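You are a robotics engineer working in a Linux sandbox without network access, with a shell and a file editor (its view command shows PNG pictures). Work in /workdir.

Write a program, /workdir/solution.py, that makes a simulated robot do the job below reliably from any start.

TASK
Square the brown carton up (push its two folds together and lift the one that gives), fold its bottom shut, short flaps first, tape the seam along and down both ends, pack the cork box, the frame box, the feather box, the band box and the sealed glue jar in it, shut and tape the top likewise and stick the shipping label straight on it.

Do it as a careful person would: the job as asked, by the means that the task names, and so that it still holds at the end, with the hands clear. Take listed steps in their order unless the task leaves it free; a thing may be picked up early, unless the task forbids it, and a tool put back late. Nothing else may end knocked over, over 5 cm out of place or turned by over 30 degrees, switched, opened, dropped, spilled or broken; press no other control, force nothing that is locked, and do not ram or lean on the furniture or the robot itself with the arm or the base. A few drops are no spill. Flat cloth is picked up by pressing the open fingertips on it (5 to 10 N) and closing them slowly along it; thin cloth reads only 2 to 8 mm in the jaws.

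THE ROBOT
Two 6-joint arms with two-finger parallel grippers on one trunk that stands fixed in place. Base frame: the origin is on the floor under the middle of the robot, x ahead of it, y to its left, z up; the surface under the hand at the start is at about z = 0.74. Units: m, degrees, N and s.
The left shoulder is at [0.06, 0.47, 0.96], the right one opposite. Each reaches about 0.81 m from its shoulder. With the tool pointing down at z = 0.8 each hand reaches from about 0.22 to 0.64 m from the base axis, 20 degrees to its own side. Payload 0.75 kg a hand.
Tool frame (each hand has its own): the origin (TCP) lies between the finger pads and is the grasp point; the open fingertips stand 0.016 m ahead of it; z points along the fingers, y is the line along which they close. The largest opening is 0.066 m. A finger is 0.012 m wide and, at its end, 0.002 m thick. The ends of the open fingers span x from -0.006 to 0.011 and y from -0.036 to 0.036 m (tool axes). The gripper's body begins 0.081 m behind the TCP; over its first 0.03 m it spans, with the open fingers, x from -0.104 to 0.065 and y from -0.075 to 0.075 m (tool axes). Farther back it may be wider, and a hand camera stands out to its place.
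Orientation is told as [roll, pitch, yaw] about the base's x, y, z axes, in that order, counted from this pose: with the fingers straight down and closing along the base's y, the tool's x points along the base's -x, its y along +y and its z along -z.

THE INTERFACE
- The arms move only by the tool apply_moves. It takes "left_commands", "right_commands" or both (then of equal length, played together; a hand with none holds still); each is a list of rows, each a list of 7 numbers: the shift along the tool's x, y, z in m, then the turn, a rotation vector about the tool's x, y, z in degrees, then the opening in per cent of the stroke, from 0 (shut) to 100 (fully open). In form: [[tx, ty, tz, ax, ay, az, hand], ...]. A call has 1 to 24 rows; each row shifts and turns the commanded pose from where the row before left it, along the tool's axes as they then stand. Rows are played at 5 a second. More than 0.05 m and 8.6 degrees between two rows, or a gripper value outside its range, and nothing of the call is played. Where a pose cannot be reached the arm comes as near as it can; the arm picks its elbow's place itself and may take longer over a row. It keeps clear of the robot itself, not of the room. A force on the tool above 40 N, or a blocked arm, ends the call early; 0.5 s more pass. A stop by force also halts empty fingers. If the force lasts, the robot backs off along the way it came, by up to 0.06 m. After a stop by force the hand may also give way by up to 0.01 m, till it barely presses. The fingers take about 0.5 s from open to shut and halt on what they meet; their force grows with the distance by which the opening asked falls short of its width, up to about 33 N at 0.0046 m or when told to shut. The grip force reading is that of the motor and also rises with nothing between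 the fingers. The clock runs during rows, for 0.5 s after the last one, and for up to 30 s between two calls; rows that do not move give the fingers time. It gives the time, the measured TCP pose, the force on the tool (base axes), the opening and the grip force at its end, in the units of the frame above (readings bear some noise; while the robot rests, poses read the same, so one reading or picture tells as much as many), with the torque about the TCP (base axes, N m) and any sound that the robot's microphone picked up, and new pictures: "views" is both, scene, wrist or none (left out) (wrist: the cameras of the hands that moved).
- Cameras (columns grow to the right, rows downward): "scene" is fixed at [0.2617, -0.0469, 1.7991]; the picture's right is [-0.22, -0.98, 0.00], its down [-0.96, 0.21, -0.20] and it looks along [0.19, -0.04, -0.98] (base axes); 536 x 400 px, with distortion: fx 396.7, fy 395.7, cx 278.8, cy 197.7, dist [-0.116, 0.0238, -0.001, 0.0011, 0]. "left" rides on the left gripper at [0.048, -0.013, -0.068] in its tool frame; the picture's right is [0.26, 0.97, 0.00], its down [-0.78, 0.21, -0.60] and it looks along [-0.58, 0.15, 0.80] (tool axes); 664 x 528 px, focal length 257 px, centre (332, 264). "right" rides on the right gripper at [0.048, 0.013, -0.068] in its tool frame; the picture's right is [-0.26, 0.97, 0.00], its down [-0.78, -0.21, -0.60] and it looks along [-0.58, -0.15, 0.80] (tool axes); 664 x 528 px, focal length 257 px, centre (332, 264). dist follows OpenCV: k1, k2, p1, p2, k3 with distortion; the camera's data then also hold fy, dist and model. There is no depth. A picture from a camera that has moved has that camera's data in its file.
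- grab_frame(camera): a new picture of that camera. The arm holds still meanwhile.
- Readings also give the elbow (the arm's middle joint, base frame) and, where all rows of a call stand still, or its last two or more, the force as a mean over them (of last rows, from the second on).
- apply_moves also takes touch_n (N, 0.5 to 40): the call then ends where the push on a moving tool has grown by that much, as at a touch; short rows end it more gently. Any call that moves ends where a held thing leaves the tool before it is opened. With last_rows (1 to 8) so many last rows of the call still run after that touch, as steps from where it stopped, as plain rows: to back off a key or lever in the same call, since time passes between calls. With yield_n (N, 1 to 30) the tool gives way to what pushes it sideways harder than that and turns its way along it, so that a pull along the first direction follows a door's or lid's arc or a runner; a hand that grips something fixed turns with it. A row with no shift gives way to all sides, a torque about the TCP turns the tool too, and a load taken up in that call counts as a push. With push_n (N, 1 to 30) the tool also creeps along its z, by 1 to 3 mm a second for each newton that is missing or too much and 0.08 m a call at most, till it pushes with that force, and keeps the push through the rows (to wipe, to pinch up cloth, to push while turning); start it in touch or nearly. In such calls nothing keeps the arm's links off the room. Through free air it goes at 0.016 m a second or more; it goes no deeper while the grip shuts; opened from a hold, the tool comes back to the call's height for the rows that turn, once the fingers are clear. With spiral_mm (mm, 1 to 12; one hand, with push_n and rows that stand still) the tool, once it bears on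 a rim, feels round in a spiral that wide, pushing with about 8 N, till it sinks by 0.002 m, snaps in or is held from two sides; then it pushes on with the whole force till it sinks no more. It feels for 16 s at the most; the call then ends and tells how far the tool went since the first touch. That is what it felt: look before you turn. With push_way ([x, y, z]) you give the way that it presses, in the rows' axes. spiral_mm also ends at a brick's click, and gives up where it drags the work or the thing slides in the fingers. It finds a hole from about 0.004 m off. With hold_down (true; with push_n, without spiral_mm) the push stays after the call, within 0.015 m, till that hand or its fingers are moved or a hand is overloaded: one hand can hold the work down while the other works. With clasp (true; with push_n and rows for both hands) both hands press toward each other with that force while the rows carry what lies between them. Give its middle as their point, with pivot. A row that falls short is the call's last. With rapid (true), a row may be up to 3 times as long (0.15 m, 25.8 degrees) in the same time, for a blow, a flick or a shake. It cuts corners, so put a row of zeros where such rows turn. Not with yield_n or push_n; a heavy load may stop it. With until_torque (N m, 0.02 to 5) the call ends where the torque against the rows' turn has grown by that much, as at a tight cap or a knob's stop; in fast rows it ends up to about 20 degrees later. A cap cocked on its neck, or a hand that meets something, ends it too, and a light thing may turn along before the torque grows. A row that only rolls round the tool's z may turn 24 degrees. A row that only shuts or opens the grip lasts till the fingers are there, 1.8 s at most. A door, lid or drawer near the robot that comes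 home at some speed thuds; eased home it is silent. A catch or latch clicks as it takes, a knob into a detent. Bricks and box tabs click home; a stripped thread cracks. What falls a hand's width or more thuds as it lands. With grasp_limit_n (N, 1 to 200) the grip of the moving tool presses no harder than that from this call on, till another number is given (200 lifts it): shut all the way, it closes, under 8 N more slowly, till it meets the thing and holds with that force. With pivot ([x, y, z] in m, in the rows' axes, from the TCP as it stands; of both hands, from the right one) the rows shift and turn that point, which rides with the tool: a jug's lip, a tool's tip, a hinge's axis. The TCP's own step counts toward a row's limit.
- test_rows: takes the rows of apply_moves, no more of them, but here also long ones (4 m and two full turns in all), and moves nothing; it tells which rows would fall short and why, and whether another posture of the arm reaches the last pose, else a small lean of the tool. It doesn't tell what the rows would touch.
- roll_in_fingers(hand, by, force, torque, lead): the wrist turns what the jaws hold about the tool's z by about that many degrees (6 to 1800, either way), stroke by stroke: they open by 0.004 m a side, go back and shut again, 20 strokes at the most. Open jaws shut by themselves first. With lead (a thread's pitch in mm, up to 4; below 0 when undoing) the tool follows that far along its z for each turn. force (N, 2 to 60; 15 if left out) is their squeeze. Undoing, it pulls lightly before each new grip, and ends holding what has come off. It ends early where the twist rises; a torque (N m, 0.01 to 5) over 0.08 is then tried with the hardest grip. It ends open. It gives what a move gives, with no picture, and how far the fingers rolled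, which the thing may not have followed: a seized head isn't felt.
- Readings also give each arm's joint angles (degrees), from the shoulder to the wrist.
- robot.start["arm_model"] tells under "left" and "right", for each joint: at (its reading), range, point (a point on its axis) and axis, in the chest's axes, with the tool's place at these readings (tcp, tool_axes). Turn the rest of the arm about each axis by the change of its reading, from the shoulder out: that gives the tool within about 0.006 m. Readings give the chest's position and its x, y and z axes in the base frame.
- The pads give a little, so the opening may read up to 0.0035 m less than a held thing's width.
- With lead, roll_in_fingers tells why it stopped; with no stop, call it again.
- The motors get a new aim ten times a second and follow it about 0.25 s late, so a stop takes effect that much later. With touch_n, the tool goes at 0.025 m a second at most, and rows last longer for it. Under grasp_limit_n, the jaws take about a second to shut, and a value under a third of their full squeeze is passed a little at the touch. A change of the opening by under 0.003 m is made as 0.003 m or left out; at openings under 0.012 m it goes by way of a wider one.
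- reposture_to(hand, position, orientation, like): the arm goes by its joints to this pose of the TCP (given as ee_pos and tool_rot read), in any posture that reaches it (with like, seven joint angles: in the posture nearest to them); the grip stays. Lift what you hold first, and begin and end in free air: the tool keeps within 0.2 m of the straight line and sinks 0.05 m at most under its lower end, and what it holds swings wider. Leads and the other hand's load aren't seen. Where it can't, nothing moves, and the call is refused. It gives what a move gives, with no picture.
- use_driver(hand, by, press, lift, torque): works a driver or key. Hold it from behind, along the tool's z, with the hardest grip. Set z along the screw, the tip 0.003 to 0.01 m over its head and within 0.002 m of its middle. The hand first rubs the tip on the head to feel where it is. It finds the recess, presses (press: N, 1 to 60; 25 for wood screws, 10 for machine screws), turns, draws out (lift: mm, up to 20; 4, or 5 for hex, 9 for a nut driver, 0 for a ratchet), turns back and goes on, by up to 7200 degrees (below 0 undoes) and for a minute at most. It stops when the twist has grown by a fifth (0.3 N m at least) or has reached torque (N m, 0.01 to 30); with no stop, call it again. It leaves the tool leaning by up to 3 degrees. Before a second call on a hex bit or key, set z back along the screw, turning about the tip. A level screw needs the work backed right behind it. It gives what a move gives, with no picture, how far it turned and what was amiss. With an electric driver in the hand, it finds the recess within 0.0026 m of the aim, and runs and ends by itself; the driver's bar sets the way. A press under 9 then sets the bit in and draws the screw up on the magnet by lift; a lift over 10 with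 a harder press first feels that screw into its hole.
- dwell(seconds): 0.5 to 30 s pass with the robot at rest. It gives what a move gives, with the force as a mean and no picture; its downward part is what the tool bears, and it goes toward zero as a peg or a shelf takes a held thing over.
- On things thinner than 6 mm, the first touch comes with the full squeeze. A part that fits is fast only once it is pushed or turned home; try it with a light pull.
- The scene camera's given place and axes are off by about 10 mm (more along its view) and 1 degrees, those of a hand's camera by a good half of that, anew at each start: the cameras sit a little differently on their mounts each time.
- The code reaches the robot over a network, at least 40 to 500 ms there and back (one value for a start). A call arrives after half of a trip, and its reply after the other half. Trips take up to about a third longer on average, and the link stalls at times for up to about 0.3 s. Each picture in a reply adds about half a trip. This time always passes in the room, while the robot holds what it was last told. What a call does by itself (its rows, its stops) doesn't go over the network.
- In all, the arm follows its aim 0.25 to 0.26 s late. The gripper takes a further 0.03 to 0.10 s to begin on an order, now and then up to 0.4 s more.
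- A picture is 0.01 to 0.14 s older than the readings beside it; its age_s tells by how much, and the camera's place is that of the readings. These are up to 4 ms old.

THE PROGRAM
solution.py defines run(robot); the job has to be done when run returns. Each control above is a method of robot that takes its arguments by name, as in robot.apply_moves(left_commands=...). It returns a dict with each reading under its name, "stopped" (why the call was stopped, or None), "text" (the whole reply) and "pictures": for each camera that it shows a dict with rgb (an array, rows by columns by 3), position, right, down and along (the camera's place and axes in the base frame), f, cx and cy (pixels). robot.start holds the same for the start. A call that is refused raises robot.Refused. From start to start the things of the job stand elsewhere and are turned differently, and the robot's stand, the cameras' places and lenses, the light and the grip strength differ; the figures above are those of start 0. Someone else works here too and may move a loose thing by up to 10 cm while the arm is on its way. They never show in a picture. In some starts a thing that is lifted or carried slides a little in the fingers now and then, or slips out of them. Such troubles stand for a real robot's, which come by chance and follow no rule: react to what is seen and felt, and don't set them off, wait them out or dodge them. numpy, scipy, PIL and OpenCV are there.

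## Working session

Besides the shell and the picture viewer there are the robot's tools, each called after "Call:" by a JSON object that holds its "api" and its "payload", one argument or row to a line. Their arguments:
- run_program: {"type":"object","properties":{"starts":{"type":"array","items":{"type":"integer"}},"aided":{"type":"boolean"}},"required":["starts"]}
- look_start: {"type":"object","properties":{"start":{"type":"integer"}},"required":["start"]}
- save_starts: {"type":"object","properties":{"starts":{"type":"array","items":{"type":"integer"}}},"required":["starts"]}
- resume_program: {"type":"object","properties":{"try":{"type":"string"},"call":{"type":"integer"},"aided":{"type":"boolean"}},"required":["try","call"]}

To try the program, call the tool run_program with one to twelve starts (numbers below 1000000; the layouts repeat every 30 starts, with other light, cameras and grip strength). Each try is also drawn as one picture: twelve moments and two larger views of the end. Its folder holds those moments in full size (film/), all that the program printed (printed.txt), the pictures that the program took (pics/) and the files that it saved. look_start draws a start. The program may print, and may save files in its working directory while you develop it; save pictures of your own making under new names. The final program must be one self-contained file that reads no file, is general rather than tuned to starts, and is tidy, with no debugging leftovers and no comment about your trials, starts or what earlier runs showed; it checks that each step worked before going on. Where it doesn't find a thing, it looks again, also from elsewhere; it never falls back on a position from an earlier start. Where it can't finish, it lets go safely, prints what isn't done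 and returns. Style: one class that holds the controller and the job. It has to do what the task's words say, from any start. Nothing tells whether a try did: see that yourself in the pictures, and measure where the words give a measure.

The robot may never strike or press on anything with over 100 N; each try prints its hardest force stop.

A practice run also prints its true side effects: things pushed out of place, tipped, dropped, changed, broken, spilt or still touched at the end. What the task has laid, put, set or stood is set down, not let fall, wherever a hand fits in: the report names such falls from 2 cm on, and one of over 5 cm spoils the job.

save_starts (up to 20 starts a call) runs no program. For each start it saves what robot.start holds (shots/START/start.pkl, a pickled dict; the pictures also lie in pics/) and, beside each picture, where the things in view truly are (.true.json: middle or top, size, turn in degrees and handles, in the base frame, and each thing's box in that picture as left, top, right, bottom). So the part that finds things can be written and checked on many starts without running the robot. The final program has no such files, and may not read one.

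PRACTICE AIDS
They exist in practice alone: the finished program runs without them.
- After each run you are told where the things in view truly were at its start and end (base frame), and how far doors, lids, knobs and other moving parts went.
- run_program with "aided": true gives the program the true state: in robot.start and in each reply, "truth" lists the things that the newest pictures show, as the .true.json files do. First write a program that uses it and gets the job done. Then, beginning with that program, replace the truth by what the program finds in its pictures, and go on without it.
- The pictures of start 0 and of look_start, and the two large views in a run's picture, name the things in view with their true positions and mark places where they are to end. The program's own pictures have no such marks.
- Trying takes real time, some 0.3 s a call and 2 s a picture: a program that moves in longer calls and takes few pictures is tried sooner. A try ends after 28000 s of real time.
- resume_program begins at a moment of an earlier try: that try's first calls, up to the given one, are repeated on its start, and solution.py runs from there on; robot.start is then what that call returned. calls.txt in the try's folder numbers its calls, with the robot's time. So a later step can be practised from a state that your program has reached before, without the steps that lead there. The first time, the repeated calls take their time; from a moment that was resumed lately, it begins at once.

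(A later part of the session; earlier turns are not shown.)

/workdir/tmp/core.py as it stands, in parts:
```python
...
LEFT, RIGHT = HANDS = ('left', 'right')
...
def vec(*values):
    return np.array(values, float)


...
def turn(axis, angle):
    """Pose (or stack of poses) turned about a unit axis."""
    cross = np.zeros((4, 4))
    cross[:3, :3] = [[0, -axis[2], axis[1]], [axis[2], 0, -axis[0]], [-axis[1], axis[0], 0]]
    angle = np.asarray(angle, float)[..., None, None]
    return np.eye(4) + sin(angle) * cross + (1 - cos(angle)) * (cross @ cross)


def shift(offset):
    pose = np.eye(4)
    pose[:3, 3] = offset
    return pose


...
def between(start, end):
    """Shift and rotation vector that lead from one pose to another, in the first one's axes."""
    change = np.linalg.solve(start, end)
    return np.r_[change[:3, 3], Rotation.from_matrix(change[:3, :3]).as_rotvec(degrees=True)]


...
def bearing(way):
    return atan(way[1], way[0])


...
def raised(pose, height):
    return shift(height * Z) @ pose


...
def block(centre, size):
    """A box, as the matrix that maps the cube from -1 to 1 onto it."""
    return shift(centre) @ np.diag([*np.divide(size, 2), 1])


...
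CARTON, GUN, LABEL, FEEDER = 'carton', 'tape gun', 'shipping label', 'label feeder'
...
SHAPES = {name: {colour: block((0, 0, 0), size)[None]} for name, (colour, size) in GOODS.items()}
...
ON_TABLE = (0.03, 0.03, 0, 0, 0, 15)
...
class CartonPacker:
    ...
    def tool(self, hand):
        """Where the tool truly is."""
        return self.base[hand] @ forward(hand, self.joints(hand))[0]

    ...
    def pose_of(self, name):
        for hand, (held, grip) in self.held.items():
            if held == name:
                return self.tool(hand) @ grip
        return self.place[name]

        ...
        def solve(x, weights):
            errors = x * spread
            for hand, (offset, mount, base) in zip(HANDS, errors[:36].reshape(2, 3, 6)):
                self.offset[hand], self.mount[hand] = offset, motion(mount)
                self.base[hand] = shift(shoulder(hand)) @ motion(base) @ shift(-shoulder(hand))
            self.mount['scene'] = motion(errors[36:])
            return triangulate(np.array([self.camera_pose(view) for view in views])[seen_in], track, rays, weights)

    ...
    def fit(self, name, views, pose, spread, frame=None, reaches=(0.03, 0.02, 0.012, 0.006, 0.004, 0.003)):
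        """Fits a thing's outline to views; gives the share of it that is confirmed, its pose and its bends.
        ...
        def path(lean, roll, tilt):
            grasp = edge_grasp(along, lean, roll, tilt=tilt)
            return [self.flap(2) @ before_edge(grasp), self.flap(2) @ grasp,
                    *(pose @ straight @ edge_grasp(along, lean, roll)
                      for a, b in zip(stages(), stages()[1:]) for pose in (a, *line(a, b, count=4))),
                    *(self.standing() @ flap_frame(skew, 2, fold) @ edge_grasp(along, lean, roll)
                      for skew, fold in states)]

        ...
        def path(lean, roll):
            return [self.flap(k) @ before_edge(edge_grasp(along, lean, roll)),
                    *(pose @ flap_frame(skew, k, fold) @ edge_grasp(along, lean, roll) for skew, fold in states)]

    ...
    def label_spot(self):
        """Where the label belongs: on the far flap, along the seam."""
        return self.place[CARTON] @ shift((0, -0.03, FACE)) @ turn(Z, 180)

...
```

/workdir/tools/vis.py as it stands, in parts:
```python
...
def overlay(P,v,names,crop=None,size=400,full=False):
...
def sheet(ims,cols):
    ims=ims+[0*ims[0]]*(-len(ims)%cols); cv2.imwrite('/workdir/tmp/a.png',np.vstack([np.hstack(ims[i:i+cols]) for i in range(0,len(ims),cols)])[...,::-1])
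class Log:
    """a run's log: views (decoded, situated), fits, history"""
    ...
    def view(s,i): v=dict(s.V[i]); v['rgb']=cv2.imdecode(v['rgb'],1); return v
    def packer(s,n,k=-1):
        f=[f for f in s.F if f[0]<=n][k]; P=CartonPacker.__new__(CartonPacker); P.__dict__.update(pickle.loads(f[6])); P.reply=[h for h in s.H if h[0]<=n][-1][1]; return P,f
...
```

```bash
cd /workdir && cat src/74_shut.py src/76_pack.py src/78_label.py src/90_run.py
```

```text
    # ------------------------------------------------------------------ folding an end shut

    def on_flap(self, k, fold, radius, attitude, along=0.0, beside=0.0):
        """Fingertips on the outside of a flap; the attitude is in the carton's frame."""
        spot = apply(flap_frame(self.bends[0], k, fold), (along, -BOARD / 2, radius))
        return self.place[CARTON] @ tip_at(spot, attitude, beside)

    def fold_short_flap(self, hand, opening):
        """Folds a short flap in and pinches it to its wall, so that it springs back no higher than level.

        The other hand holds its long flap; pushing close to that one keeps the walls from racking.
        """
        def at(inward, height, lean, tilt, roll):
            spot = np.interp(inward, (0.025, 0.052), (0.056, 0.08 * sin(lean))), inward, height
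            attitude = turn(X, max(tilt, 3 + 100 * min(height, 0.06))) @ turn(Y, 180 - lean) @ turn(Z, roll)
            return self.flap(k, 0) @ tip_at(spot, attitude, cos(roll) * STROKE / 2 * Y)

        def path(*hold):
            arc = [(0.06 * sin(fold), 0.06 * cos(fold)) for fold in range(-15, 61, 5)]
            down = np.linspace((0.052, 0.03), (0.048, -0.03 + 0.03 * sin(hold[1])), 10)
            return [at(*place, *hold) for place in ((-0.018, 0.1), (-0.017, 0.085), (-0.016, 0.07), *arc, *down)]

        k, other = SHORT_FLAP[hand], OTHER[hand]
        self.park(hand)
        self.take_flap(other, self.flap_grasp(other, 0.06, self.place[CARTON], []), STANDING)
        before, self.bends[1 + k] = self.bends[1 + k], 120
        hold = self.best(hand, itertools.product((20, 12, 28), (0, 7, 14), (0, 180)), lambda *hold: path(*hold)[::4],
                         lambda lean, tilt, roll: 0.3 * tilt, opening=STROKE)
        self.bends[1 + k] = before
        self.move(hand, path(*hold)[0], STROKE)
        self.see(CARTON, ('scene', hand), STANDING)
        *way, deep = path(*hold)
        self.play({hand: way[:13]})
        self.trace('short')
        self.play({hand: [*way[13:], deep]})
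        for gap in np.linspace(STROKE, opening, 4)[1:]:
            self.opening[hand] = gap
            self.go(hand, deep @ shift(cos(hold[2]) * (gap / 2 - 0.018) * Y), 0.003)
        self.wait(5)
        self.trace('pinch')
        self.opening[hand] = 0.05
        self.play({hand: [*line(self.goal(hand), deep, 0.008), *way[:-10:-1], at(0.052, 0.05, *hold),
                          at(0.052, 0.08, *hold)]})
        self.bends[1 + k] = 90
        self.leave_flap(other)
        views = self.look('scene', *HANDS)
        self.find(CARTON, views, STANDING)
        self.bends[1 + k] = self.see_fold(k, views)
        self.trace('fold %d' % self.bends[1 + k])

    def see_fold(self, k, views):
        """How far a short flap is folded: where its rim lies on the sharpest contrast."""
        half = WIDTH / 2 - 0.002
        rim = np.vstack([np.linspace((-half, -BOARD / 2, FLAP), (half, -BOARD / 2, FLAP), 40),
                         *(np.linspace((x, -BOARD / 2, 0.025), (x, -BOARD / 2, FLAP), 14) for x in (-half, half))])
        outward = 0.002 * np.repeat([Z, -X, X], [40, 14, 14], axis=0)
        screens = np.delete(self.place[CARTON] @ self.body(CARTON), 3 * k + 1, 0)
        folds = np.arange(116)
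        scores = np.zeros(len(folds))
        for (i, fold), view in itertools.product(enumerate(folds), views):
            points = apply(self.flap(k, fold), [rim - outward, rim + outward])
            pixels = project(view, points)
            inside, outside = sample(view['rgb'], pixels).astype(float)
            contrast = np.minimum(norm(inside - outside) / 40, 1) * sample(tinted(view, 'card'), pixels)[0]
            scores[i] += (contrast - 0.2)[in_sight(view, points[0], screens)].sum()
        scores = np.convolve(scores, np.hanning(9) / 4, 'same')
        return folds[scores.argmax()] if scores.max() > 30 else 0

    def fold_short_flaps(self):
        self.see(CARTON, ('scene', RIGHT), STANDING)
        for opening, hand in itertools.product((0.021, 0.018, 0.014), HANDS):
            if self.bends[1 + SHORT_FLAP[hand]] < 80:
                self.shift_carton()
                self.fold_short_flap(hand, opening)
        if self.bends[[2, 4]].min() < 75:
            raise RuntimeError('the short flaps do not stay down')

    def fold_long_flaps(self):
        """Each hand folds a long flap while the other one steadies the carton; the left one then holds both down."""
        def left(fold, radius, along, side, outer=0):
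            return self.on_flap(0, fold, radius, pointing(180, 57, 90 - 90 * side), along, outer * side * STROKE / 2 * Y)

        def right(fold, radius, side):
            return self.on_flap(2, fold, radius, pointing(-90, 52, 90 * side), 0, side * STROKE / 2 * Y)

        for _ in range(4):
            self.shift_carton()
            far, near = self.bends[1], self.bends[3] - 20
            a, = self.best(LEFT, zip((1, -1)), lambda side: [left(far, 0.11, 0, side), left(90, 0.044, 0.055, side, 1)],
                           skip=(CARTON, RIGHT))
            b, = self.best(RIGHT, zip((1, -1)), lambda side: [right(near, 0.062, side), right(90, 0.052, side)],
                           skip=(CARTON, LEFT))
            self.move(RIGHT, right(near, 0.062, b), STROKE)
            self.move(LEFT, left(far, 0.11, 0, a), 0.045)
            if self.see(CARTON, spread=STANDING) < 0.01:
                break
        self.go(LEFT, left(self.bends[1], 0.05, 0, a), 0.015)
        self.go(LEFT, left(0, 0.03, 0, a), 0.006)
        self.grip(LEFT, 0)
        self.play({RIGHT: [right(fold, np.interp(fold, (30, 90), (0.062, 0.052)), b)
                           for fold in np.linspace(near, 90, 24)]})
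        self.press(RIGHT, -10 * Z - 3 * self.place[CARTON][:3, 1])
        self.trace('near')
        self.grip(LEFT, 0.026)
        self.go(LEFT, left(0, 0.05, 0.055, a), 0.015)
        self.opening[LEFT] = STROKE
        self.go(LEFT, left(-5, 0.062, 0.055, a, 1), 0.01)
        self.play({LEFT: [left(fold, np.interp(fold, (40, 90), (0.062, 0.044)), 0.055, a, 1)
                          for fold in np.linspace(-5, 90, 22)]})
        self.press(LEFT, -18 * Z)
        self.bends[1:5] = 90
        self.press(RIGHT, 0 * Z)
        self.go_by(RIGHT, 0.05 * (Z + self.place[CARTON][:3, 1]))
        self.see(CARTON, spread=STANDING)
        if self.tool(LEFT)[2, 3] - self.goal(LEFT)[2, 3] > 0.008:
            raise RuntimeError('the long flaps do not go down')
        self.bends[1:5] = 90

    # ------------------------------------------------------------------ taping

    def roller_at(self, along, height, lean):
        """The tool pose that has the roller over the seam, at a height above the shut end."""
        gun = shift((along, 0, FACE + height)) @ turn(Y, 90 + lean) @ turn(X, -90)
        return self.holding_at(RIGHT, self.place[CARTON] @ gun)

    def hold_edge(self):
        """The left hand bears on the carton's far edge, clear of the seam."""
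        def pose(azimuth, slope):
            return self.place[CARTON] @ tip_at((0, -0.066, FACE), pointing(azimuth, slope))

        target = pose(*self.best(LEFT, itertools.product((125, 140, 110), (45, 55)), lambda *hold: [pose(*hold)],
                                 lambda azimuth, slope: 0.2 * (abs(azimuth - 125) + slope), opening=0))
        self.move(LEFT, raised(target, 0.025), 0)
        self.go(LEFT, target, 0.005)
        self.press(LEFT, -20 * Z)

    def lay_tape(self):
        """Rolls one strip up the far end wall, along the seam and down the near end wall, and cuts it."""
        wall = END + ROLLER
        self.move(RIGHT, self.roller_at(-wall - 0.025, 0.03, -5))
        self.check_grip(RIGHT)
        self.see(CARTON)
        along, across = self.place[CARTON][:3, :2].T
        self.touch(RIGHT, self.roller_at(-wall, -0.035, -15), along)
        self.trace('wall', GUN)
        self.press(RIGHT, 12 * along, 12)
        self.go(RIGHT, self.roller_at(-wall, -0.002, -15), 0.003)
        self.go(RIGHT, self.roller_at(-wall, 0.004, -15), 0.0015, force=0 * Z)
        for place in ((-wall, 0.025, 0), (-0.097, 0.022, 6), (-0.097, ROLLER, 6)):
            self.go(RIGHT, self.roller_at(*place), 0.004)
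        self.press(RIGHT, -16 * Z)
        self.go(RIGHT, self.roller_at(-0.04, ROLLER, 6), 0.005)
        self.trace('top', GUN)
        self.press(LEFT, 0 * Z)
        self.go_by(LEFT, 0.03 * (Z + along))
        self.go_by(LEFT, -0.2 * across)
        self.go(RIGHT, self.roller_at(0.08, ROLLER, 10), 0.006)
        self.hold_edge()
        self.trace('edge')
        self.go(RIGHT, self.roller_at(0.101, ROLLER, 10), 0.003, force=-9 * Z)
        self.press(RIGHT, 0 * Z)
        self.play({RIGHT: [self.roller_at(*place) for place in
                           np.linspace((0.101, ROLLER + 0.002, 10), (wall + 0.012, ROLLER + 0.005, 61), 15)]})
        self.go(RIGHT, self.roller_at(wall + 0.008, -0.007, 61), 0.004)
        self.trim(RIGHT)
        self.go(RIGHT, self.roller_at(wall, -0.008, 61), 0.003)
        self.press(RIGHT, -10 * along, 10)
        self.trace('near', GUN)
        self.go(RIGHT, self.roller_at(wall, -0.058, 61), 0.003)
        self.sounds = ''
        for lean in range(44, 15, -4):
            if 'snap' not in self.sounds:
                self.go(RIGHT, self.roller_at(wall, -0.058, lean), swing=3)
        self.go(RIGHT, shift(0.03 * along) @ self.goal(RIGHT), 0.015, force=0 * Z)
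        self.go_by(RIGHT, 0.08 * Z)

    def seal(self):
        """Folds the long flaps down and tapes the seam."""
        self.fold_long_flaps()
        if not any(self.pick(RIGHT, GUN, GUN_GRASP, 0.022, 200) for _ in range(5)):
            raise RuntimeError('the tape gun cannot be picked up')
        home = self.place[GUN]
        self.lay_tape()
        self.stand_back(LEFT)
        self.put(RIGHT, home)
        self.see(CARTON, ('scene',))

    # ------------------------------------------------------------------ turning over and packing

    def clasp(self, way, pitch, push):
        """Both hands clasp the upturned carton by its ends and lead it through poses."""
        def holds(pose, gap=0.0):
            return {hand: pose @ tip_at((-side * (END + gap), 0.038, -0.025),
                                        axes(side * X, side * vec(0, -1, -0.3)) @ turn(Y, pitch))
                    for hand, side in SIDE.items()}

        def carry(poses, force):
            self.play(holds(np.array(poses)), {hand: side * force * poses[-1][:3, 0] for hand, side in SIDE.items()})

        for hand, pose in holds(self.place[CARTON], 0.03).items():
            self.move(hand, pose, 0.053, -SIDE[hand])
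        if self.see(CARTON) > 0.015:
            return
        start = self.place[CARTON]
        self.go_both(holds(start, 0.012))
        self.trim(*HANDS)
        self.go_both(holds(start), 0.003)
        carry([start] * 5, push)
        carry(line(start, way[0], 0.006, 2), push)
        self.trace('clasp')
        carry(way, push)
        carry([way[-1]] * 5, 0)
        self.place[CARTON] = way[-1]
        self.go_both(holds(way[-1], 0.03), 0.006)
        self.see(CARTON)

    def tip_over(self):
        """Lays the upturned carton on its side, after turning it to where the hands can grip its ends squarely."""
        def tipped(angle, lift=0.0):
            return shift(vec(*WORK_SPOT, lift) + 0.03 * X) @ self.resting(turn(Z, TIPPING_YAW) @ turn(X, 180 - angle))

        step = between(self.place[CARTON], tipped(0))
        if norm(step[:3]) > 0.04 or norm(step[3:]) > 6:
            self.clasp([tipped(0)], 30, 8)
        else:
            self.clasp([*(tipped(angle, min(0.006 + angle / 1000, 0.015)) for angle in range(0, 91, 3)),
                        *(tipped(90, lift) for lift in (0.011, 0.007, 0.003, 0))], 0, 18)

    def turn_over(self):
        """Turns the carton the right way up in two quarter turns, and spreads its long flaps."""
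        if self.bends[1] > 45:
            self.place[CARTON] = self.place[CARTON] @ turn(Y, 180)
            self.bends = np.repeat([180 - self.bends[0], 0, 90], [1, 4, 4])
        self.make_room(self.work_room())
        for _ in range(6):
            if self.place[CARTON][2, 2] < -0.5:
                self.tip_over()
        self.park(LEFT)
        pose, states = raised(self.standing(), 0.015), np.linspace((90, 0), (90, -58), 8)
        grasps = {RIGHT: self.stand_up(0, states), LEFT: self.flap_grasp(LEFT, 0.04, pose, states)}
        self.take_flap(LEFT, grasps[LEFT], HANGING)
        self.spread_flaps(pose, grasps, -58)
        self.set_down(self.standing(PACKING_SPOT, PACKING_YAW), grasps[RIGHT])
        if self.bends[[1, 3]].max() > -22:
            raise RuntimeError('the long flaps do not stay spread')

    def slot(self, name, height=0.0):
        """The pose of one of the goods at a height over its place in the carton; it leans so that the hand fits in."""
        x, y, layer, yaw = SLOTS[name]
        x *= np.interp(height, (0.05, 0.09), (1, 0.3))
        floor = BOARD / 2 - SHORT_HINGE + layer + self.size[name][2] / 2
        return self.place[CARTON] @ shift((x, y, floor + height)) @ turn(Y, -170 * x) @ turn(Z, yaw)

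    def packing_grasps(self, name):
        """The grasp with which the right hand gets one of the goods to its place, for each of its like sides."""
        _, y, _, yaw = SLOTS[name]
        azimuth = 90 * np.sign(y) - yaw

        def grasp(slope, depth, beyond):
            return tip_at((self.size[name][2] / 2 - depth) * Z + beyond * heading(azimuth), pointing(azimuth, slope))

        options = itertools.product((76, 72, 68, 64), (0.019, 0.016, 0.013), (0.002,) if name == JAR else (0.003, 0.009))
        hold = self.best(RIGHT, options, lambda *hold: [self.slot(name, up) @ grasp(*hold) for up in (0, 0.02, 0.05, 0.18)],
                         lambda slope, depth, beyond: 200 * (beyond - 2 * depth), skip=[name], opening=0.06, enough=7)
        return turn(Z, np.arange(0, 360, 20 if name == JAR else 180)) @ grasp(*hold)

    def stow(self, name):
        """Sets the held thing down in the carton."""
        self.move(RIGHT, self.holding_at(RIGHT, self.slot(name, 0.18)))
        self.see(CARTON, ('scene', RIGHT), STANDING)
        self.go(RIGHT, self.holding_at(RIGHT, self.slot(name, 0.17)))
        self.go(RIGHT, self.holding_at(RIGHT, self.slot(name, 0.09)), 0.015)
        self.check_grip(RIGHT)
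        self.trim(RIGHT)
        way = [self.holding_at(RIGHT, self.slot(name, height)) for height in np.linspace(0.09, 0, 19)]
        self.play({RIGHT: way})
        self.trace('down', name)
        self.let_go(RIGHT, self.gap(RIGHT) + 0.009)
        self.play({RIGHT: way[::-1]})
        self.packed.append(name)
        self.trace('fit %.2f' % self.fit(name, self.look('scene', RIGHT), self.slot(name), INSIDE)[0], name)
        self.go_by(RIGHT, 0.1 * Z)

    def pack(self, name):
        """Packs one of the goods; one that the right hand cannot take as it lies is brought nearer first."""
        self.shift_carton(PACKING_SPOT, PACKING_YAW, 0.03)
        grasps = self.packing_grasps(name)
        width = self.size[name][0 if SLOTS[name][3] == 0 else 1]
        for _ in range(6):
            self.review()
            margins = self.margins(RIGHT, self.place[name] @ grasps, [name, LEFT])
            if margins.max() < 3:
                if not self.ferry(name, vec(0.36, 0.02), [], grasps):
                    break
                continue
            self.park(LEFT)
            if self.pick(RIGHT, name, grasps[margins.argmax()], width):
                self.held[RIGHT] = name, np.linalg.inv(grasps[0])
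                return self.stow(name)
        raise RuntimeError(f'the {name} cannot be taken to the carton')

    # ------------------------------------------------------------------ labelling

    def label_spot(self):
        """Where the label belongs: on the far flap, along the seam."""
        return self.place[CARTON] @ shift((0, -0.03, FACE)) @ turn(Z, 180)

    def plan_label(self):
        """The margin with which the left hand can take the label and lay it, and how it best holds it."""
        holds = list(itertools.product((0, -15, 15, -30, 30, -45, -60), (1, -1)))
        paths = [[*(self.place[LABEL] @ shift(offset) @ label_grasp(*hold) for offset in PEELING),
                  *(self.label_spot() @ shift(offset) @ label_grasp(*hold) for offset in LAYING)] for hold in holds]
        costs = 0.12 * np.abs(holds).sum(1)
        plans = {bend: self.choose(LEFT, paths, costs, 0.033, (LABEL, FEEDER, RIGHT), bend, 10) for bend in (1, -1)}
        bend = max(plans, key=lambda bend: plans[bend][1] - costs[plans[bend][0]])
        return plans[bend][1], label_grasp(*holds[plans[bend][0]]), bend

    def pull_carton(self, length):
        """The right hand hooks over the shut carton's far edge and draws it nearer."""
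        def hook(inward, height):
            return self.place[CARTON] @ tip_at((0, inward - WIDTH / 2 - 0.01, FACE + height), pointing(-90, 90))

        self.move(RIGHT, hook(-0.012, 0.03), STROKE)
        for place in ((-0.012, -0.022), (length, -0.022), (length - 0.012, -0.02), (length - 0.012, 0.06)):
            self.go(RIGHT, hook(*place), 0.006)
        self.place[CARTON] = self.place[CARTON] @ shift(length * Y)
        self.see(CARTON, ('scene', RIGHT))

    def take_label(self):
        """Peels the label off its feeder by the end that stands out."""
        for _ in range(6):
            margin, grasp, bend = self.plan_label()
            if margin < 4 and self.place[CARTON][0, 3] > self.edges[0] + 0.06:
                self.pull_carton(0.03)
                continue
            self.park(RIGHT)
            self.move(LEFT, self.place[LABEL] @ shift((-0.03, 0, 0.04)) @ grasp, 0.033, bend)
            if self.see(LABEL, ('scene', LEFT)) < 0.01:
                break
        label = self.place[LABEL]
        self.go(LEFT, label @ shift((-0.028, 0, 0.003)) @ grasp, 0.01)
        self.trim(LEFT)
        self.go(LEFT, label @ grasp, 0.004)
        self.trace('in', LABEL)
        self.trim(LEFT)
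        self.grip(LEFT, 0)
        self.trace('shut', LABEL)
        self.held[LEFT] = LABEL, np.linalg.inv(grasp)
        for offset in PEELING[1:]:
            self.go(LEFT, label @ shift(offset) @ grasp, 0.005)
            self.trace('peel', LABEL)

    def stick_label(self):
        """Lays the label on the top, far end first, and rubs it down."""
        def rubbing(along, height=0.0):
            return self.label_spot() @ tip_at((along, 0, height + 0.003), pointing(180, slope, roll))

        self.see(CARTON, ('scene',))
        self.take_label()
        self.move(LEFT, self.holding_at(LEFT, self.label_spot() @ shift(LAYING[0])), bend=None)
        slope, roll = self.best(RIGHT, itertools.product((58, 64), (0, 180)),
                                lambda *hold: [self.label_spot() @ tip_at((along, 0, 0), pointing(180, *hold))
                                               for along in (0.07, -0.055)], opening=0.058, skip=[LEFT])
        self.move(RIGHT, rubbing(0.09, 0.08), 0.058)
        self.see(CARTON, ('scene', RIGHT))
        self.trim(LEFT)
        self.look('scene', *HANDS)
        self.trace('over', LABEL)
        for offset in LAYING[1:]:
            self.go(LEFT, self.holding_at(LEFT, self.label_spot() @ shift(offset)), 0.005)
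        self.look('scene', *HANDS)
        self.trace('laid', LABEL)
        self.touch(RIGHT, rubbing(0.05), -Z)
        self.press(RIGHT, -7 * Z)
        self.go(RIGHT, rubbing(0.02), 0.004)
        self.let_go(LEFT, 0.012)
        self.place[LABEL] = self.label_spot()
        self.go_by(LEFT, -0.03 * self.label_spot()[:3, 0], 0.005)
        self.go_by(LEFT, 0.06 * (Z - self.label_spot()[:3, 0]))
        self.park(LEFT)
        self.trace('free', LABEL)
        self.go(RIGHT, rubbing(-0.055), 0.004)
        self.press(RIGHT, 0 * Z)
        self.go(RIGHT, rubbing(-0.05, 0.02), 0.01)
        self.trace('rubbed', LABEL)
        self.opening[RIGHT] = 0.018
        self.touch(RIGHT, rubbing(0.054), -Z)
        self.press(RIGHT, -7 * Z)
        self.go(RIGHT, rubbing(-0.055), 0.004)
        self.press(RIGHT, 0 * Z)
        self.go(RIGHT, rubbing(0.05, 0.1), 0.01)
        self.see(CARTON, ('scene', RIGHT))
        self.trace('end', LABEL)
        self.park(RIGHT)
        self.see(CARTON, ('scene',))

    def steps(self):
        return [('find the things', self.survey), ('open the carton', self.open_carton),
                ('square the carton up', self.square_walls), ('fold the short bottom flaps', self.fold_short_flaps),
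                ('shut and tape the bottom', self.seal), ('turn the carton over', self.turn_over),
                *((f'pack the {name}', functools.partial(self.pack, name)) for name in SLOTS),
                ('fold the short top flaps', self.fold_short_flaps), ('shut and tape the top', self.seal),
                ('stick the label on', self.stick_label)]
```

```bash
cd /workdir && cat src/dev.py tools/mk.sh tools/build.sh tools/ex.sh tools/out.sh; cat tools/dry.py
```

```text
import pickle, time, traceback, zlib
np.set_printoptions(precision=3, suppress=True, linewidth=200)
F = lambda v, k=1: ','.join('%.0f' % (x * k) for x in v)
TRUE = {CARTON: 'brown carton', GUN: 'red tape gun', JAR: 'sealed glue jar'}


class Spy:
    def __init__(s, robot):
        s.r, s.start, s.Refused, s.n, s.T, s.hist = robot, robot.start, robot.Refused, 0, {}, []

    def __getattr__(s, name):
        def call(**k):
            r = getattr(s.r, name)(**k); s.n += 1
            if r.get('truth'): s.T = {t['name']: t for t in r['truth']}
            s.hist.append((s.n, {a: b for a, b in r.items() if a != 'pictures'}, dict(s.P.aim), [f.name for f in traceback.extract_stack()][-8:]))
            x = [l[:160] for l in r['text'].split('\n') if not l.startswith(('time_s', 'left_', 'right_', 'chest', 'left joints allow', 'right joints allow'))]
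            if x and name != 'grab_frame': print('  NOTE', s.n, x)
            return r
        return call


class Dev(CartonPacker):
    sh = np.zeros(3); views = []; fits = []; marks = {}

    def true_carton(s):
        T = {k.replace('brown carton ', ''): t for k, t in s.robot.T.items() if 'brown carton' in k}
        a = [180 - t['now'] if k == 'back wall' else t['now'] for k, t in T.items() if 'wall' in k]
        if len(T) < 4 or not a: return None
        d, o = vec(cos(a[0]), 0, sin(a[0])), vec(sin(a[0]), 0, -cos(a[0])); A, P = [], []
        W = {'front': -.075 * d - .00175 * Z, 'back': .075 * d + .00175 * Z, 'left': -.105 * X - .00175 * o, 'right': .105 * X + .00175 * o}
        for k, t in T.items():
            w = k.split()
            if k == 'brown carton': A.append(W['front']); P.append(t['centre'])
            elif w[-1] == 'wall': A.append(W[w[0]]); P.append(t['centre'])
            elif w[-1] == 'flap': A.append(W[w[0]] + Y * (.0505 if w[0] in ('front', 'back') else .047) * (1 if w[1] == 'top' else -1)); P.append(t['pivot'])
        A, P = np.array(A), np.array(P); R = Rotation.align_vectors(P - P.mean(0), A - A.mean(0))[0].as_matrix()
        return P.mean(0) - R @ A.mean(0) + s.sh, R, a[0], ' '.join(k[0] + k.split()[1][0] + '%.0f' % t['now'] for k, t in sorted(T.items(), key=lambda x: x[0].split()[1:2]) if 'flap' in k and abs(t['now']) > 2)

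    def err(s, name):
        p = s.pose_of(name)
        if name == CARTON:
            t = s.true_carton()
            if not t: return '?'
            return f'at {F(t[0], 1e3)}/{bearing(t[1][:, 0]):.0f} nz{np.degrees(np.arcsin(t[1][2, 1])):.0f} err {F(p[:3, 3] - t[0], 1e3)}/{wrap(bearing(p[:3, 0]) - bearing(t[1][:, 0]), 180):.1f} sq {t[2]:.0f}({s.bends[0]:.0f}) {t[3]}'
        t = s.robot.T.get(TRUE.get(name, name))
        if not t: return '?'
        if name == LABEL: return f"yaw {t['yaw'] + 90:.0f}({bearing(p[:3, 0]):.1f}) off {F((vec(*t['centre']) + s.sh - p[:3, 3]) @ p[:3, :3], 1e3)} tilt{t['tilt']} {t['foot_top_z']}"
        return f"err {F(apply(p, vec(-.1405, .0495, 0) * (name == GUN)) - t['centre'] - s.sh, 1e3)}/{wrap(bearing(p[:3, 0]) - t['yaw'], 90) * (name != JAR):.0f}" + f" tilt{t['tilt']}" * bool(t['tilt'])

    def trace(s, tag='', name=CARTON):
        if not isinstance(s.robot, Spy): return
        if s.err(name) == '?' and 'truth' in s.robot.start: s.robot.grab_frame(camera='scene')
        print(' ', s.robot.n, tag, s.err(name), *[h[0] + ' e' + F(s.tool(h)[:3, 3] - s.goal(h)[:3, 3], 1e3) + ' F' + F(s.reply[h + '_ft_force']) for h in HANDS if abs(s.goal(h)[1, 3]) < .55])

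    def look(s, *c):
        V = super().look(*c)
        for v in V: v['id'] = len(s.views); s.views.append({**v, 'n': s.robot.n, 'rgb': cv2.imencode('.png', v['rgb'])[1], 'truth': s.robot.T})
        return V

    def state(s): return pickle.dumps({k: v for k, v in s.__dict__.items() if k not in ('robot', 'reply')})

    def fit(s, name, views, *a, **k):
        r = super().fit(name, views, *a, **k); s.share = r[0]
        s.fits.append((s.robot.n, name, [v['id'] for v in views], a, k, r, s.state())); return r

    def see(s, name, *a, **k):
        n = len(s.fits); r = super().see(name, *a, **k)
        print(' ', s.robot.n, 'see', name[:5], 'sh%.2f x%d d%.0f' % (s.share, len(s.fits) - n, r * 1e3), s.err(name)); return r

    def survey(s):
        super().survey(); T = {k: t for v in s.views for k, t in v['truth'].items()}
        if T:
            s.sh = np.mean([s.place[n][:3, 3] - T[TRUE.get(n, n)]['centre'] for n in (*GOODS, LABEL)], 0); s.robot.T = T
            print('  sh', F(s.sh, 1e3), 'edges', s.edges, *[n[:3] + ' ' + s.err(n) for n in s.place if n != FEEDER])


def run(robot):
    spy = Spy(robot); spy.P = P = Dev(spy); k0 = 0
    if globals().get('STATE'):
        k0, spy.n, st = pickle.loads(zlib.decompress(STATE)); P.__dict__.update(pickle.loads(st))
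    try:
        if 'main' in globals(): k0 = k = main(P) or 99
        for k, (what, step) in list(enumerate(P.steps()))[k0:]:
            P.marks[k] = (k, spy.n, P.state())
            if k >= globals().get('STOP', 99): break
            print('STEP', k, what, 'call', spy.n, time.strftime('%X'), 'cpu %d' % time.process_time(), 'pics', len(P.views)); P.attempt(step) if globals().get('RETRY') else step()
        else: P.marks[k + 1] = (k + 1, spy.n, P.state()); print('ALL DONE', spy.n)
    except Exception as e:
        print('ERR', spy.n, repr(e)[:200], [f'{f.name}:{f.lineno}' for f in traceback.extract_tb(e.__traceback__)][1:])
    print('END', time.strftime('%X'), 'cpu %d' % time.process_time(), 'pics', len(P.views)); pickle.dump(P.marks, open('marks.pkl', 'wb')); pickle.dump((P.views, P.fits, spy.hist), open('log.pkl', 'wb')); print(' ' * 2500)
#!/bin/bash
# mk.sh [stop] [run step]   (env RETRY=1)
cd /workdir; tools/build.sh; cat tmp/core.py src/dev.py > solution.py; echo "STOP=${1:-99}; RETRY=${RETRY:-0}" >> solution.py
if [ -n "$2" ]; then python3 -c "
import pickle,zlib,sys
m=pickle.load(open('runs/$2/marks.pkl','rb'))[$3]; print('STATE=',repr(zlib.compress(pickle.dumps(m)))); print('resume at call',m[1],file=sys.stderr)" >> solution.py; fi
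python3 -m py_compile solution.py
#!/bin/bash
cd /workdir; cat src/[0-9]*.py > tmp/core.py
#!/bin/bash
# ex.sh run call file.py : resume at a call where a fit was made, run main(P) of the file
cd /workdir; tools/build.sh; cat tmp/core.py src/dev.py $3 > solution.py
python3 -c "
import pickle,zlib,sys
F=pickle.load(open('runs/$1/log.pkl','rb'))[1]; f=[f for f in F if f[0]<=$2][-1]; st=pickle.loads(f[6])
if f[1] in st['place'] and f[5][0]>.5: st['place'][f[1]]=f[5][1]; st['bends']=f[5][2]
print('STATE=',repr(zlib.compress(pickle.dumps((0,f[0],pickle.dumps(st)))))); print('resume at call',f[0],file=sys.stderr)" >> solution.py
python3 -m py_compile solution.py
#!/bin/bash
# out.sh [grep pattern] [width] : printed.txt of the last run call
cd /workdir; n=$(ls runs | tail -1 | cut -d_ -f1); for d in runs/${N:-$n}_*; do echo "== $d"; sed 's/ *$//' $d/printed.txt | grep -E "${1:-.}" | cut -c1-${2:-200}; done
"""dry.py first_step last_step [layouts]: kinematic dry run with perfect perception"""
import os; os.environ['OMP_NUM_THREADS']=os.environ['OPENBLAS_NUM_THREADS']='1'
import sys,pickle,traceback,time,copy; sys.path.insert(0,'/workdir/tmp')
import core
from core import *
np.set_printoptions(precision=3,suppress=True,linewidth=200)
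VERB=int(os.environ.get('V',0))
class Dry(CartonPacker):
    def __init__(s,k):
        class R: start={}; reposture_to=dwell=lambda *a,**k:{}
        s.aim={h:inverse(h,shift((0.3,0.6*SIDE[h],1.05))@pointing(0,90),1) for h in HANDS}
        super().__init__(R()); s.__dict__.update(pickle.load(open('/workdir/tmp/layouts.pkl','rb'))[k]); s.unknown=[]; s.out=[]; s.calls=s.pics=0; s.g={}
    def read_pose(s,h): return forward(h,s.aim[h])[0]
    def joints(s,h): return s.aim[h]
    def gap(s,h): return s.g.get(h,.002) if s.opening[h]==0 else s.opening[h]
    def pick(s,h,n,g,w,*a,**k): s.g[h]=w; r=super().pick(h,n,g,w,*a,**k); del s.g[h]; s.out.append(h[0]+':'+n[:3]); return r
    def command(s,h,q,f): s.aim[h]=q; return np.eye(4)
    def send(s,rows,**k): s.sent={h:np.eye(4) for h in HANDS}; s.calls+=1+len(rows)//24
    def play(s,paths,*a,**k):
        st=[f for f in traceback.extract_stack() if f.name not in('play','go','go_by','touch','press','grip','trim','go_both')][-1]
        for h,p in paths.items():
            q=s.posture(h,np.array(p)); m=leeway(q).min()
            if m<3: s.note(f'LEE {st.name}:{st.lineno} {h[0]} {m:.0f} {q[leeway(q).argmin()].round()}')
            elif st.name!='travel':
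                r=s.gauge(h,None,[n for n in (*GOODS,GUN,LABEL,FEEDER) if n!=FEEDER and distance(s.goal(h)[None,:3,3],s.place[n]@s.body(n)).min()<.075]+s.packed,True)(q[::-3]).min(0); r[-2]+=.004
                if h in s.held or st.name=="fold_short_flap": r[-14:-1]+=1
                if r.min()<-.002: s.note(f'HIT {st.name}:{st.lineno} {h[0]} {r.min()*1e3:.0f} {r.argmin()-len(r)}')
        super().play(paths,*a,**k)
    def note(s,t):
        if not any(o.split()[:2]==t.split()[:2] for o in s.out): s.out.append(t)
    def look(s,*c): s.pics+=len(c); return []
    def see(s,n,c='abc',*a,**k): s.pics+=len(c); return 0
    def fit(s,n,v,p,*a,**k): return 1,p,s.bends.copy()
    def review(s): s.pics+=1
    def check_grip(s,h): s.pics+=1
    def trace(s,*a): pass
    def best(s,h,o,*a,**k):
        o=list(o)
        if VERB>1 and traceback.extract_stack()[-2].name==os.environ.get('FN'):
            room=s.gauge(h,k.get('opening'),k.get('skip',()),True); R=[]
            for x in o:
                q=s.posture(h,np.array(a[0](*x)),k.get('bend',1)); l=leeway(q); g=room(np.nan_to_num(q)); i,j=np.unravel_index(g.argmin(),g.shape)
                R.append((-min(l.min(),1e3*g.min())+99*(np.abs(np.diff(q,axis=0,prepend=q[:1])).max()>150),f'{x} lee {l.min():.0f}@{l.argmin()} {q[l.argmin()].round()} room {g.min()*1e3:.0f}@{i} box {j},{j-g.shape[1]}'))
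            for r in sorted(R)[:int(os.environ.get('TOP',4))]: print(h,r[1])
        r=super().best(h,o,*a,**k)
        if VERB: s.out.append(str(r).replace(" ",""))
        return r
def one(k):
    P=Dry(k); t=time.time(); f=f'/workdir/tmp/dry/{k}_%d.pkl'
    try:
        if A>1: P.__dict__.update(pickle.load(open(f%A,'rb')))
        for i,(w,step) in list(enumerate(P.steps()))[A:B+1]:
            step(); pickle.dump({a:b for a,b in P.__dict__.items() if a not in('robot','out')},open(f%(i+1),'wb'))
    except Exception as e: P.out.append(f'ERR {e!r} '+' '.join(f'{f.name}:{f.lineno}' for f in traceback.extract_tb(e.__traceback__)[1:]))
    c=P.place[CARTON]; return f'{k} {time.time()-t:.0f}s c{P.calls} p{P.pics} ({c[0,3]:.2f},{c[1,3]:.2f},{bearing(c[:3,0]):.0f}) '+' '.join(P.out)
if __name__=='__main__':
    import multiprocessing as mp; os.makedirs('/workdir/tmp/dry',exist_ok=True); A,B=map(int,sys.argv[1:3])
    for l in mp.Pool(2).imap(one,list(map(int,sys.argv[3:])) or range(30)): print(l[:int(os.environ.get('W',260))])
```

```bash
cd /workdir && ls runs | tail -8; ls runs/086_start0 runs/086_start0/film; tools/out.sh . 220 | tail -30; cat tools/pic.py tools/ed.py
```

```text
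080_start28
080_start7
081_start0
082_start0
083_start0
084_start0
085_start0
086_start0
runs/086_start0:
calls.txt
film
film.png
log.pkl
marks.pkl
pics
printed.txt
solution.py

runs/086_start0/film:
00_813s.png
01_904s.png
02_1061s.png
03_1178s.png
04_1376s.png
05_1523s.png
06_1573s.png
07_1680s.png
08_1703s.png
09_1745s.png
10_1805s.png
11_1811s.png
  NOTE 683 ['heard: rip']
  NOTE 684 ['heard: rip, rip']
  684 top err -2,-2,-2/-21 tilt92 l e-0,-4,3 F1,-5,19 r e-0,-4,-1 F6,2,8
  NOTE 688 ['heard: rip, rip, rip, rip']
  691 edge at 397,-127,795/-40 nz90 err -2,0,-1/-0.7 sq 88(92) ft90 lt93 rt91 bt90 l e1,-2,4 F12,-13,25 r e2,-2,-2 F-0,-5,8
  NOTE 692 ['heard: rip']
  NOTE 698 ['heard: rip']
  698 near err 1,-0,-0/0 tilt90 l e1,-2,4 F12,-12,24 r e2,-1,-2 F-8,11,-3
  NOTE 699 ['heard: rip, rip, snap, rip']
  NOTE 701 ['heard: snap']
  718 see tape  sh0.84 x1 d4 err -0,1,-0/-0
  719 see carto sh0.66 x1 d3 at 397,-126,795/-40 nz90 err 0,-1,-1/-0.3 sq 88(92) rt91 bt90
STEP 13 stick the label on call 719 11:42:29 cpu 4 pics 17
  720 see carto sh0.63 x1 d1 at 397,-126,795/-40 nz90 err 1,-2,-1/-0.3 sq 88(92) rt91 bt90
  725 see shipp sh0.96 x1 d1 yaw -20(-20.4) off 0,-0,0 tilt0 [0.814, 0.816]
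  728 in yaw -20(-20.4) off 0,-0,0 tilt0 [0.814, 0.816] l e0,1,-1 F-5,4,4
  730 shut yaw -19(-20.4) off 2,1,7 tilt0 [0.815, 0.829] l e4,-1,8 F-8,8,12
  731 peel yaw -19(-20.0) off -3,-0,-1 tilt17 [0.812, 0.833] l e2,-0,-1 F6,-4,-6
  732 peel yaw -20(-20.1) off -3,0,-12 tilt19 [0.815, 0.852] l e2,-1,0 F5,-4,-6
  733 peel yaw -20(-20.1) off -11,-1,-27 tilt39 [0.866, 0.931] l e3,0,-0 F5,-5,-4
  736 see carto sh0.62 x1 d3 at 397,-126,795/-40 nz90 err -1,0,-1/-0.4 sq 88(92) rt91 ft90 lt93 bt90
  738 over yaw -43(-40.7) off -10,1,-27 tilt39 [0.883, 0.951] l e-1,-2,0 F2,-6,-1 r e2,-1,0 F-10,-4,-2
  743 laid yaw -43(-40.7) off -1,1,-4 tilt6 [0.845, 0.866] l e2,-2,3 F1,-2,2 r e2,-1,0 F-10,-5,-2
  753 free yaw -43(-40.7) off -5,2,1 tilt0 [0.844, 0.846] r e1,-2,1 F8,4,1
  756 rubbed yaw -35(-40.7) off -67,-2,1 tilt0 [0.845, 0.846] r e-1,-1,-0 F-2,-0,-4
  765 see carto sh0.71 x2 d136 at 305,-48,795/-25 nz90 err -1,1,-1/0.2 sq 88(92) rt90 bt90 ft90 lt92
  765 end yaw -28(-40.7) off -127,-1,1 tilt0 [0.845, 0.846] r e-0,1,-1 F-10,-5,-2
  767 see carto sh0.29 x7 d1 ?
ALL DONE 767
END 11:44:43 cpu 6 pics 31
"""pic.py run:call[cams]... : logged views (cams: letters of s,l,r); env S = height"""
import sys; sys.path.insert(0,'/workdir/tools')
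from vis import *
import re
S=int(os.environ.get('S',300)); ims=[]; logs={}
for a in sys.argv[1:]:
    if ':' in a: run,a=a.split(':')
    n,c=re.match(r'(\d+)(\w*)',a).groups(); L=logs[run]=logs.get(run) or Log(run)
    for i,v in enumerate(L.V):
        if v['n']==int(n) and v['camera'][0] in (c or 'slr'):
            im=L.view(i)['rgb']
            if v['camera']=='scene' and not os.environ.get('WIDE'): im=im[100:320,170:445]
            ims.append(cv2.resize(im,(S*5//4,S),interpolation=cv2.INTER_AREA if len(im)>S else cv2.INTER_CUBIC))
sheet(ims,min(len(ims),int(os.environ.get('C',1500//(S*5//4)))))
"""rep(file, name, text): replace a def (method or function) by name;  sub(file, old, new)"""
import re,glob
def _files(): return sorted(glob.glob('/workdir/src/[0-9]*.py'))+['/workdir/src/dev.py']*bool(glob.glob('/workdir/src/dev.py'))
def rep(name,text):
    for f in _files():
        s=open(f).read(); m=re.search(r'^( *)def %s\(.*\n(?:(?:\1 .*)?\n)*'%name,s,re.M)
        if m:
            tail=len(m[0])-len(m[0].rstrip('\n'))
            open(f,'w').write(s[:m.start()]+(text.strip('\n')+'\n'*tail if text else '')+s[m.end():]); return
    raise SystemExit('no def '+name)
def sub(old,new):
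    hits=[f for f in _files() for _ in range(open(f).read().count(old))]
    if len(hits)!=1: raise SystemExit(f'{len(hits)} hits for {old[:70]!r}')
    s=open(hits[0]).read(); open(hits[0],'w').write(s.replace(old,new))
```

View /workdir/start0/pics/000_scene.png

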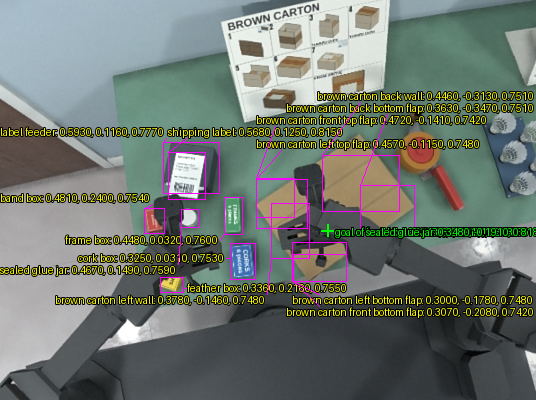

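```bash
cd /workdir && S=330 C=3 python3 tools/pic.py 086_start0:738 743 765 767; cat tools/vis.py
```

```text
import sys,pickle,time,os,glob; sys.path.insert(0,'/workdir/tmp')
from core import *
np.set_printoptions(precision=3,suppress=True,linewidth=200)
def overlay(P,v,names,crop=None,size=400,full=False):
    S=3; im=cv2.resize(v['rgb'],None,fx=S,fy=S,interpolation=cv2.INTER_CUBIC); A=[]
    for n in names:
        parts={c:P.pose_of(n)@b for c,b in P.parts(n).items()}
        for c,b in parts.items():
            if not c: continue
            sm=edge_points(b,.005); scr=np.concatenate([P.obstacles([n]),*(x for k,x in parts.items() if k!=c)])
            if full: q=on_boxes(b,*sm[:2]); px=project(v,q[in_sight(v,q,np.concatenate([scr,b]))])
            else: i,px,nr=outline(v,b,sm,scr)
            A+=list(px)
            for p in px: cv2.circle(im,tuple(np.int32((p+.5)*S)),1,(0,255,255),-1)
    if crop and len(A):
        A=np.array(A); m=(A.min(0)+A.max(0))/2*S; r=np.ptp(A,axis=0).max()/2*S+30; k=size/2/r
        return cv2.warpAffine(cv2.GaussianBlur(im,(0,0),max(.01,.4/k-.3)),np.array([[k,0,size/2-k*m[0]],[0,k,size/2-k*m[1]]]),(size,size))
    return cv2.resize(im,(size,size) if crop else (size,size*4//5),interpolation=cv2.INTER_AREA)
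def sheet(ims,cols):
    ims=ims+[0*ims[0]]*(-len(ims)%cols); cv2.imwrite('/workdir/tmp/a.png',np.vstack([np.hstack(ims[i:i+cols]) for i in range(0,len(ims),cols)])[...,::-1])
class Log:
    """a run's log: views (decoded, situated), fits, history"""
    def __init__(s,run):
        s.d=glob.glob(f'/workdir/runs/{run}')[0]; s.V,s.F,s.H=pickle.load(open(s.d+'/log.pkl','rb'))
    def view(s,i): v=dict(s.V[i]); v['rgb']=cv2.imdecode(v['rgb'],1); return v
    def packer(s,n,k=-1):
        f=[f for f in s.F if f[0]<=n][k]; P=CartonPacker.__new__(CartonPacker); P.__dict__.update(pickle.loads(f[6])); P.reply=[h for h in s.H if h[0]<=n][-1][1]; return P,f
    def show(s,n,crop=True,size=400,full=False,k=-1):
        P,f=s.packer(n,k); P.place[f[1]]=f[5][1]; P.bends=f[5][2]; P.held={h:x for h,x in P.held.items() if x[0]!=f[1]}
        return [overlay(P,s.view(i),[f[1]],crop,size,full) for i in f[2]]
if __name__=='__main__':
    L=Log(sys.argv[1]); S=int(os.environ.get('S',360)); ims=[i for n in sys.argv[2:] for i in L.show(int(n),not os.environ.get('WIDE'),S,bool(os.environ.get('FULL')),int(os.environ.get('K',-1)))]; sheet(ims,min(len(ims),1500//S))
```

View /workdir/tmp/a.png

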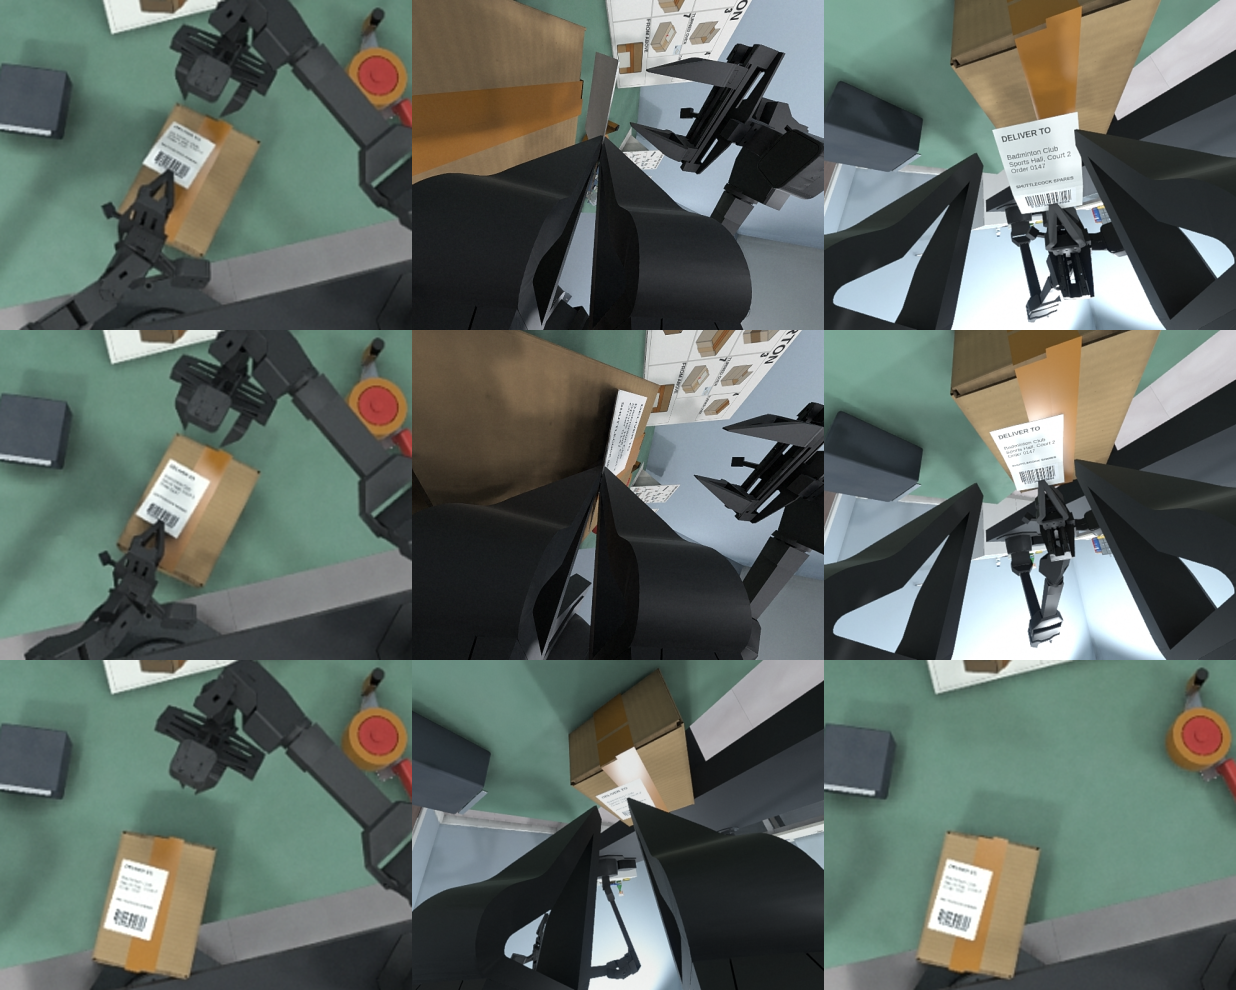

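```bash
cd /workdir && mkdir -p exp && cat > exp/lab1.py <<'EOF'
import sys; sys.path.insert(0,'/workdir/tools')
from vis import *
import core
L=Log('086_start0')
P,f=L.packer(738)
V=[L.view(i) for i,v in enumerate(L.V) if v['n']==738]
P.place[CARTON]=f[5][1]
def drooping(tip):
    strips, joint = [], shift(-0.057 * X)
    for bend in tip*vec(0, 0.3, 0.35, 0.2, 0.1, 0.05):
        joint = joint @ turn(Y, bend) @ shift(0.019 * X)
        strips.append(joint @ block(-0.0095 * X, (0.0195, 0.076, 0.0004)))
    return np.array(strips)
ims=[]
for tip in (45,55,62,70):
    core.SHAPES[LABEL]={'white':drooping(tip)}
    p=P.pose_of(LABEL); fr=p@shift(-.05*X)
    for vs in (V[:1],V[2:],[V[0],V[2]]):
        sh,q,_=P.fit(LABEL,vs,p,(0.008,0.008,0.003,2,10,8),fr)
        print(tip,[v['camera'] for v in vs],'%.2f'%sh,between(fr,q@shift(-.05*X))*[1e3,1e3,1e3,1,1,1], bearing(q[:3,1])-90)
    h=P.held[LEFT]; P.held[LEFT]=LABEL,np.linalg.solve(P.tool(LEFT),q)
    ims+=[overlay(P,v,[LABEL],True,300) for v in (V[0],V[2])]; P.held[LEFT]=h
sheet(ims,4)
core.SHAPES[LABEL]={'white':drooping(0)}
for n in (765,767):
    P,f=L.packer(n); P.place[CARTON]=L.packer(765)[1][5][1]
    V=[L.view(i) for i,v in enumerate(L.V) if v['n']==n]
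    sh,q,_=P.fit(LABEL,V,raised(P.label_spot(),.001),ON_TABLE); print(n,sh,between(P.label_spot(),q))
EOF
tools/build.sh; python3 exp/lab1.py
```

```text
45 ['scene'] 0.92 [ 0.511  1.27  -0.    -1.242  5.004 -2.634] -43.27157480512731
45 ['right'] 0.89 [ 3.77  -0.558  4.181 -0.879  9.237 -1.398] -42.01354879259464
45 ['scene', 'right'] 0.94 [ 0.847  1.109 -0.092 -0.318  5.828 -2.954] -43.62137481263521
55 ['scene'] 0.92 [ 0.775  1.108 -0.659 -1.516 -2.538 -2.629] -43.358303552492394
55 ['right'] 0.89 [ 5.843 -2.105  4.347  0.995  3.58  -2.061] -42.76824824435926
55 ['scene', 'right'] 0.95 [ 1.711  0.899 -1.501 -0.616 -0.81  -2.81 ] -43.50379824533883
62 ['scene'] 0.92 [ 0.836  0.945 -0.957 -1.61  -8.049 -2.589] -43.38968147348995
62 ['right'] 0.86 [ 7.618 -3.008  4.684  1.397  0.441 -1.881] -42.56006267341874
62 ['scene', 'right'] 0.91 [ 2.323  0.832 -2.297 -0.607 -4.852 -2.903] -43.61337179930208
70 ['scene'] 0.86 [  0.871   0.961  -0.927  -0.74  -11.023  -2.877] -43.61862306507417
70 ['right'] 0.83 [ 9.429 -4.004  3.917  3.238 -5.142 -3.114] -43.62696964990771
70 ['scene', 'right'] 0.86 [ 2.323  0.976 -3.824 -0.065 -9.195 -3.329] -44.003356511411624
765 0.9514563106796117 [ 0.     0.     0.001  0.     0.    -3.196]
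767 0.9468085106382979 [ 0.    -0.     0.001  0.     0.    -3.292]
```

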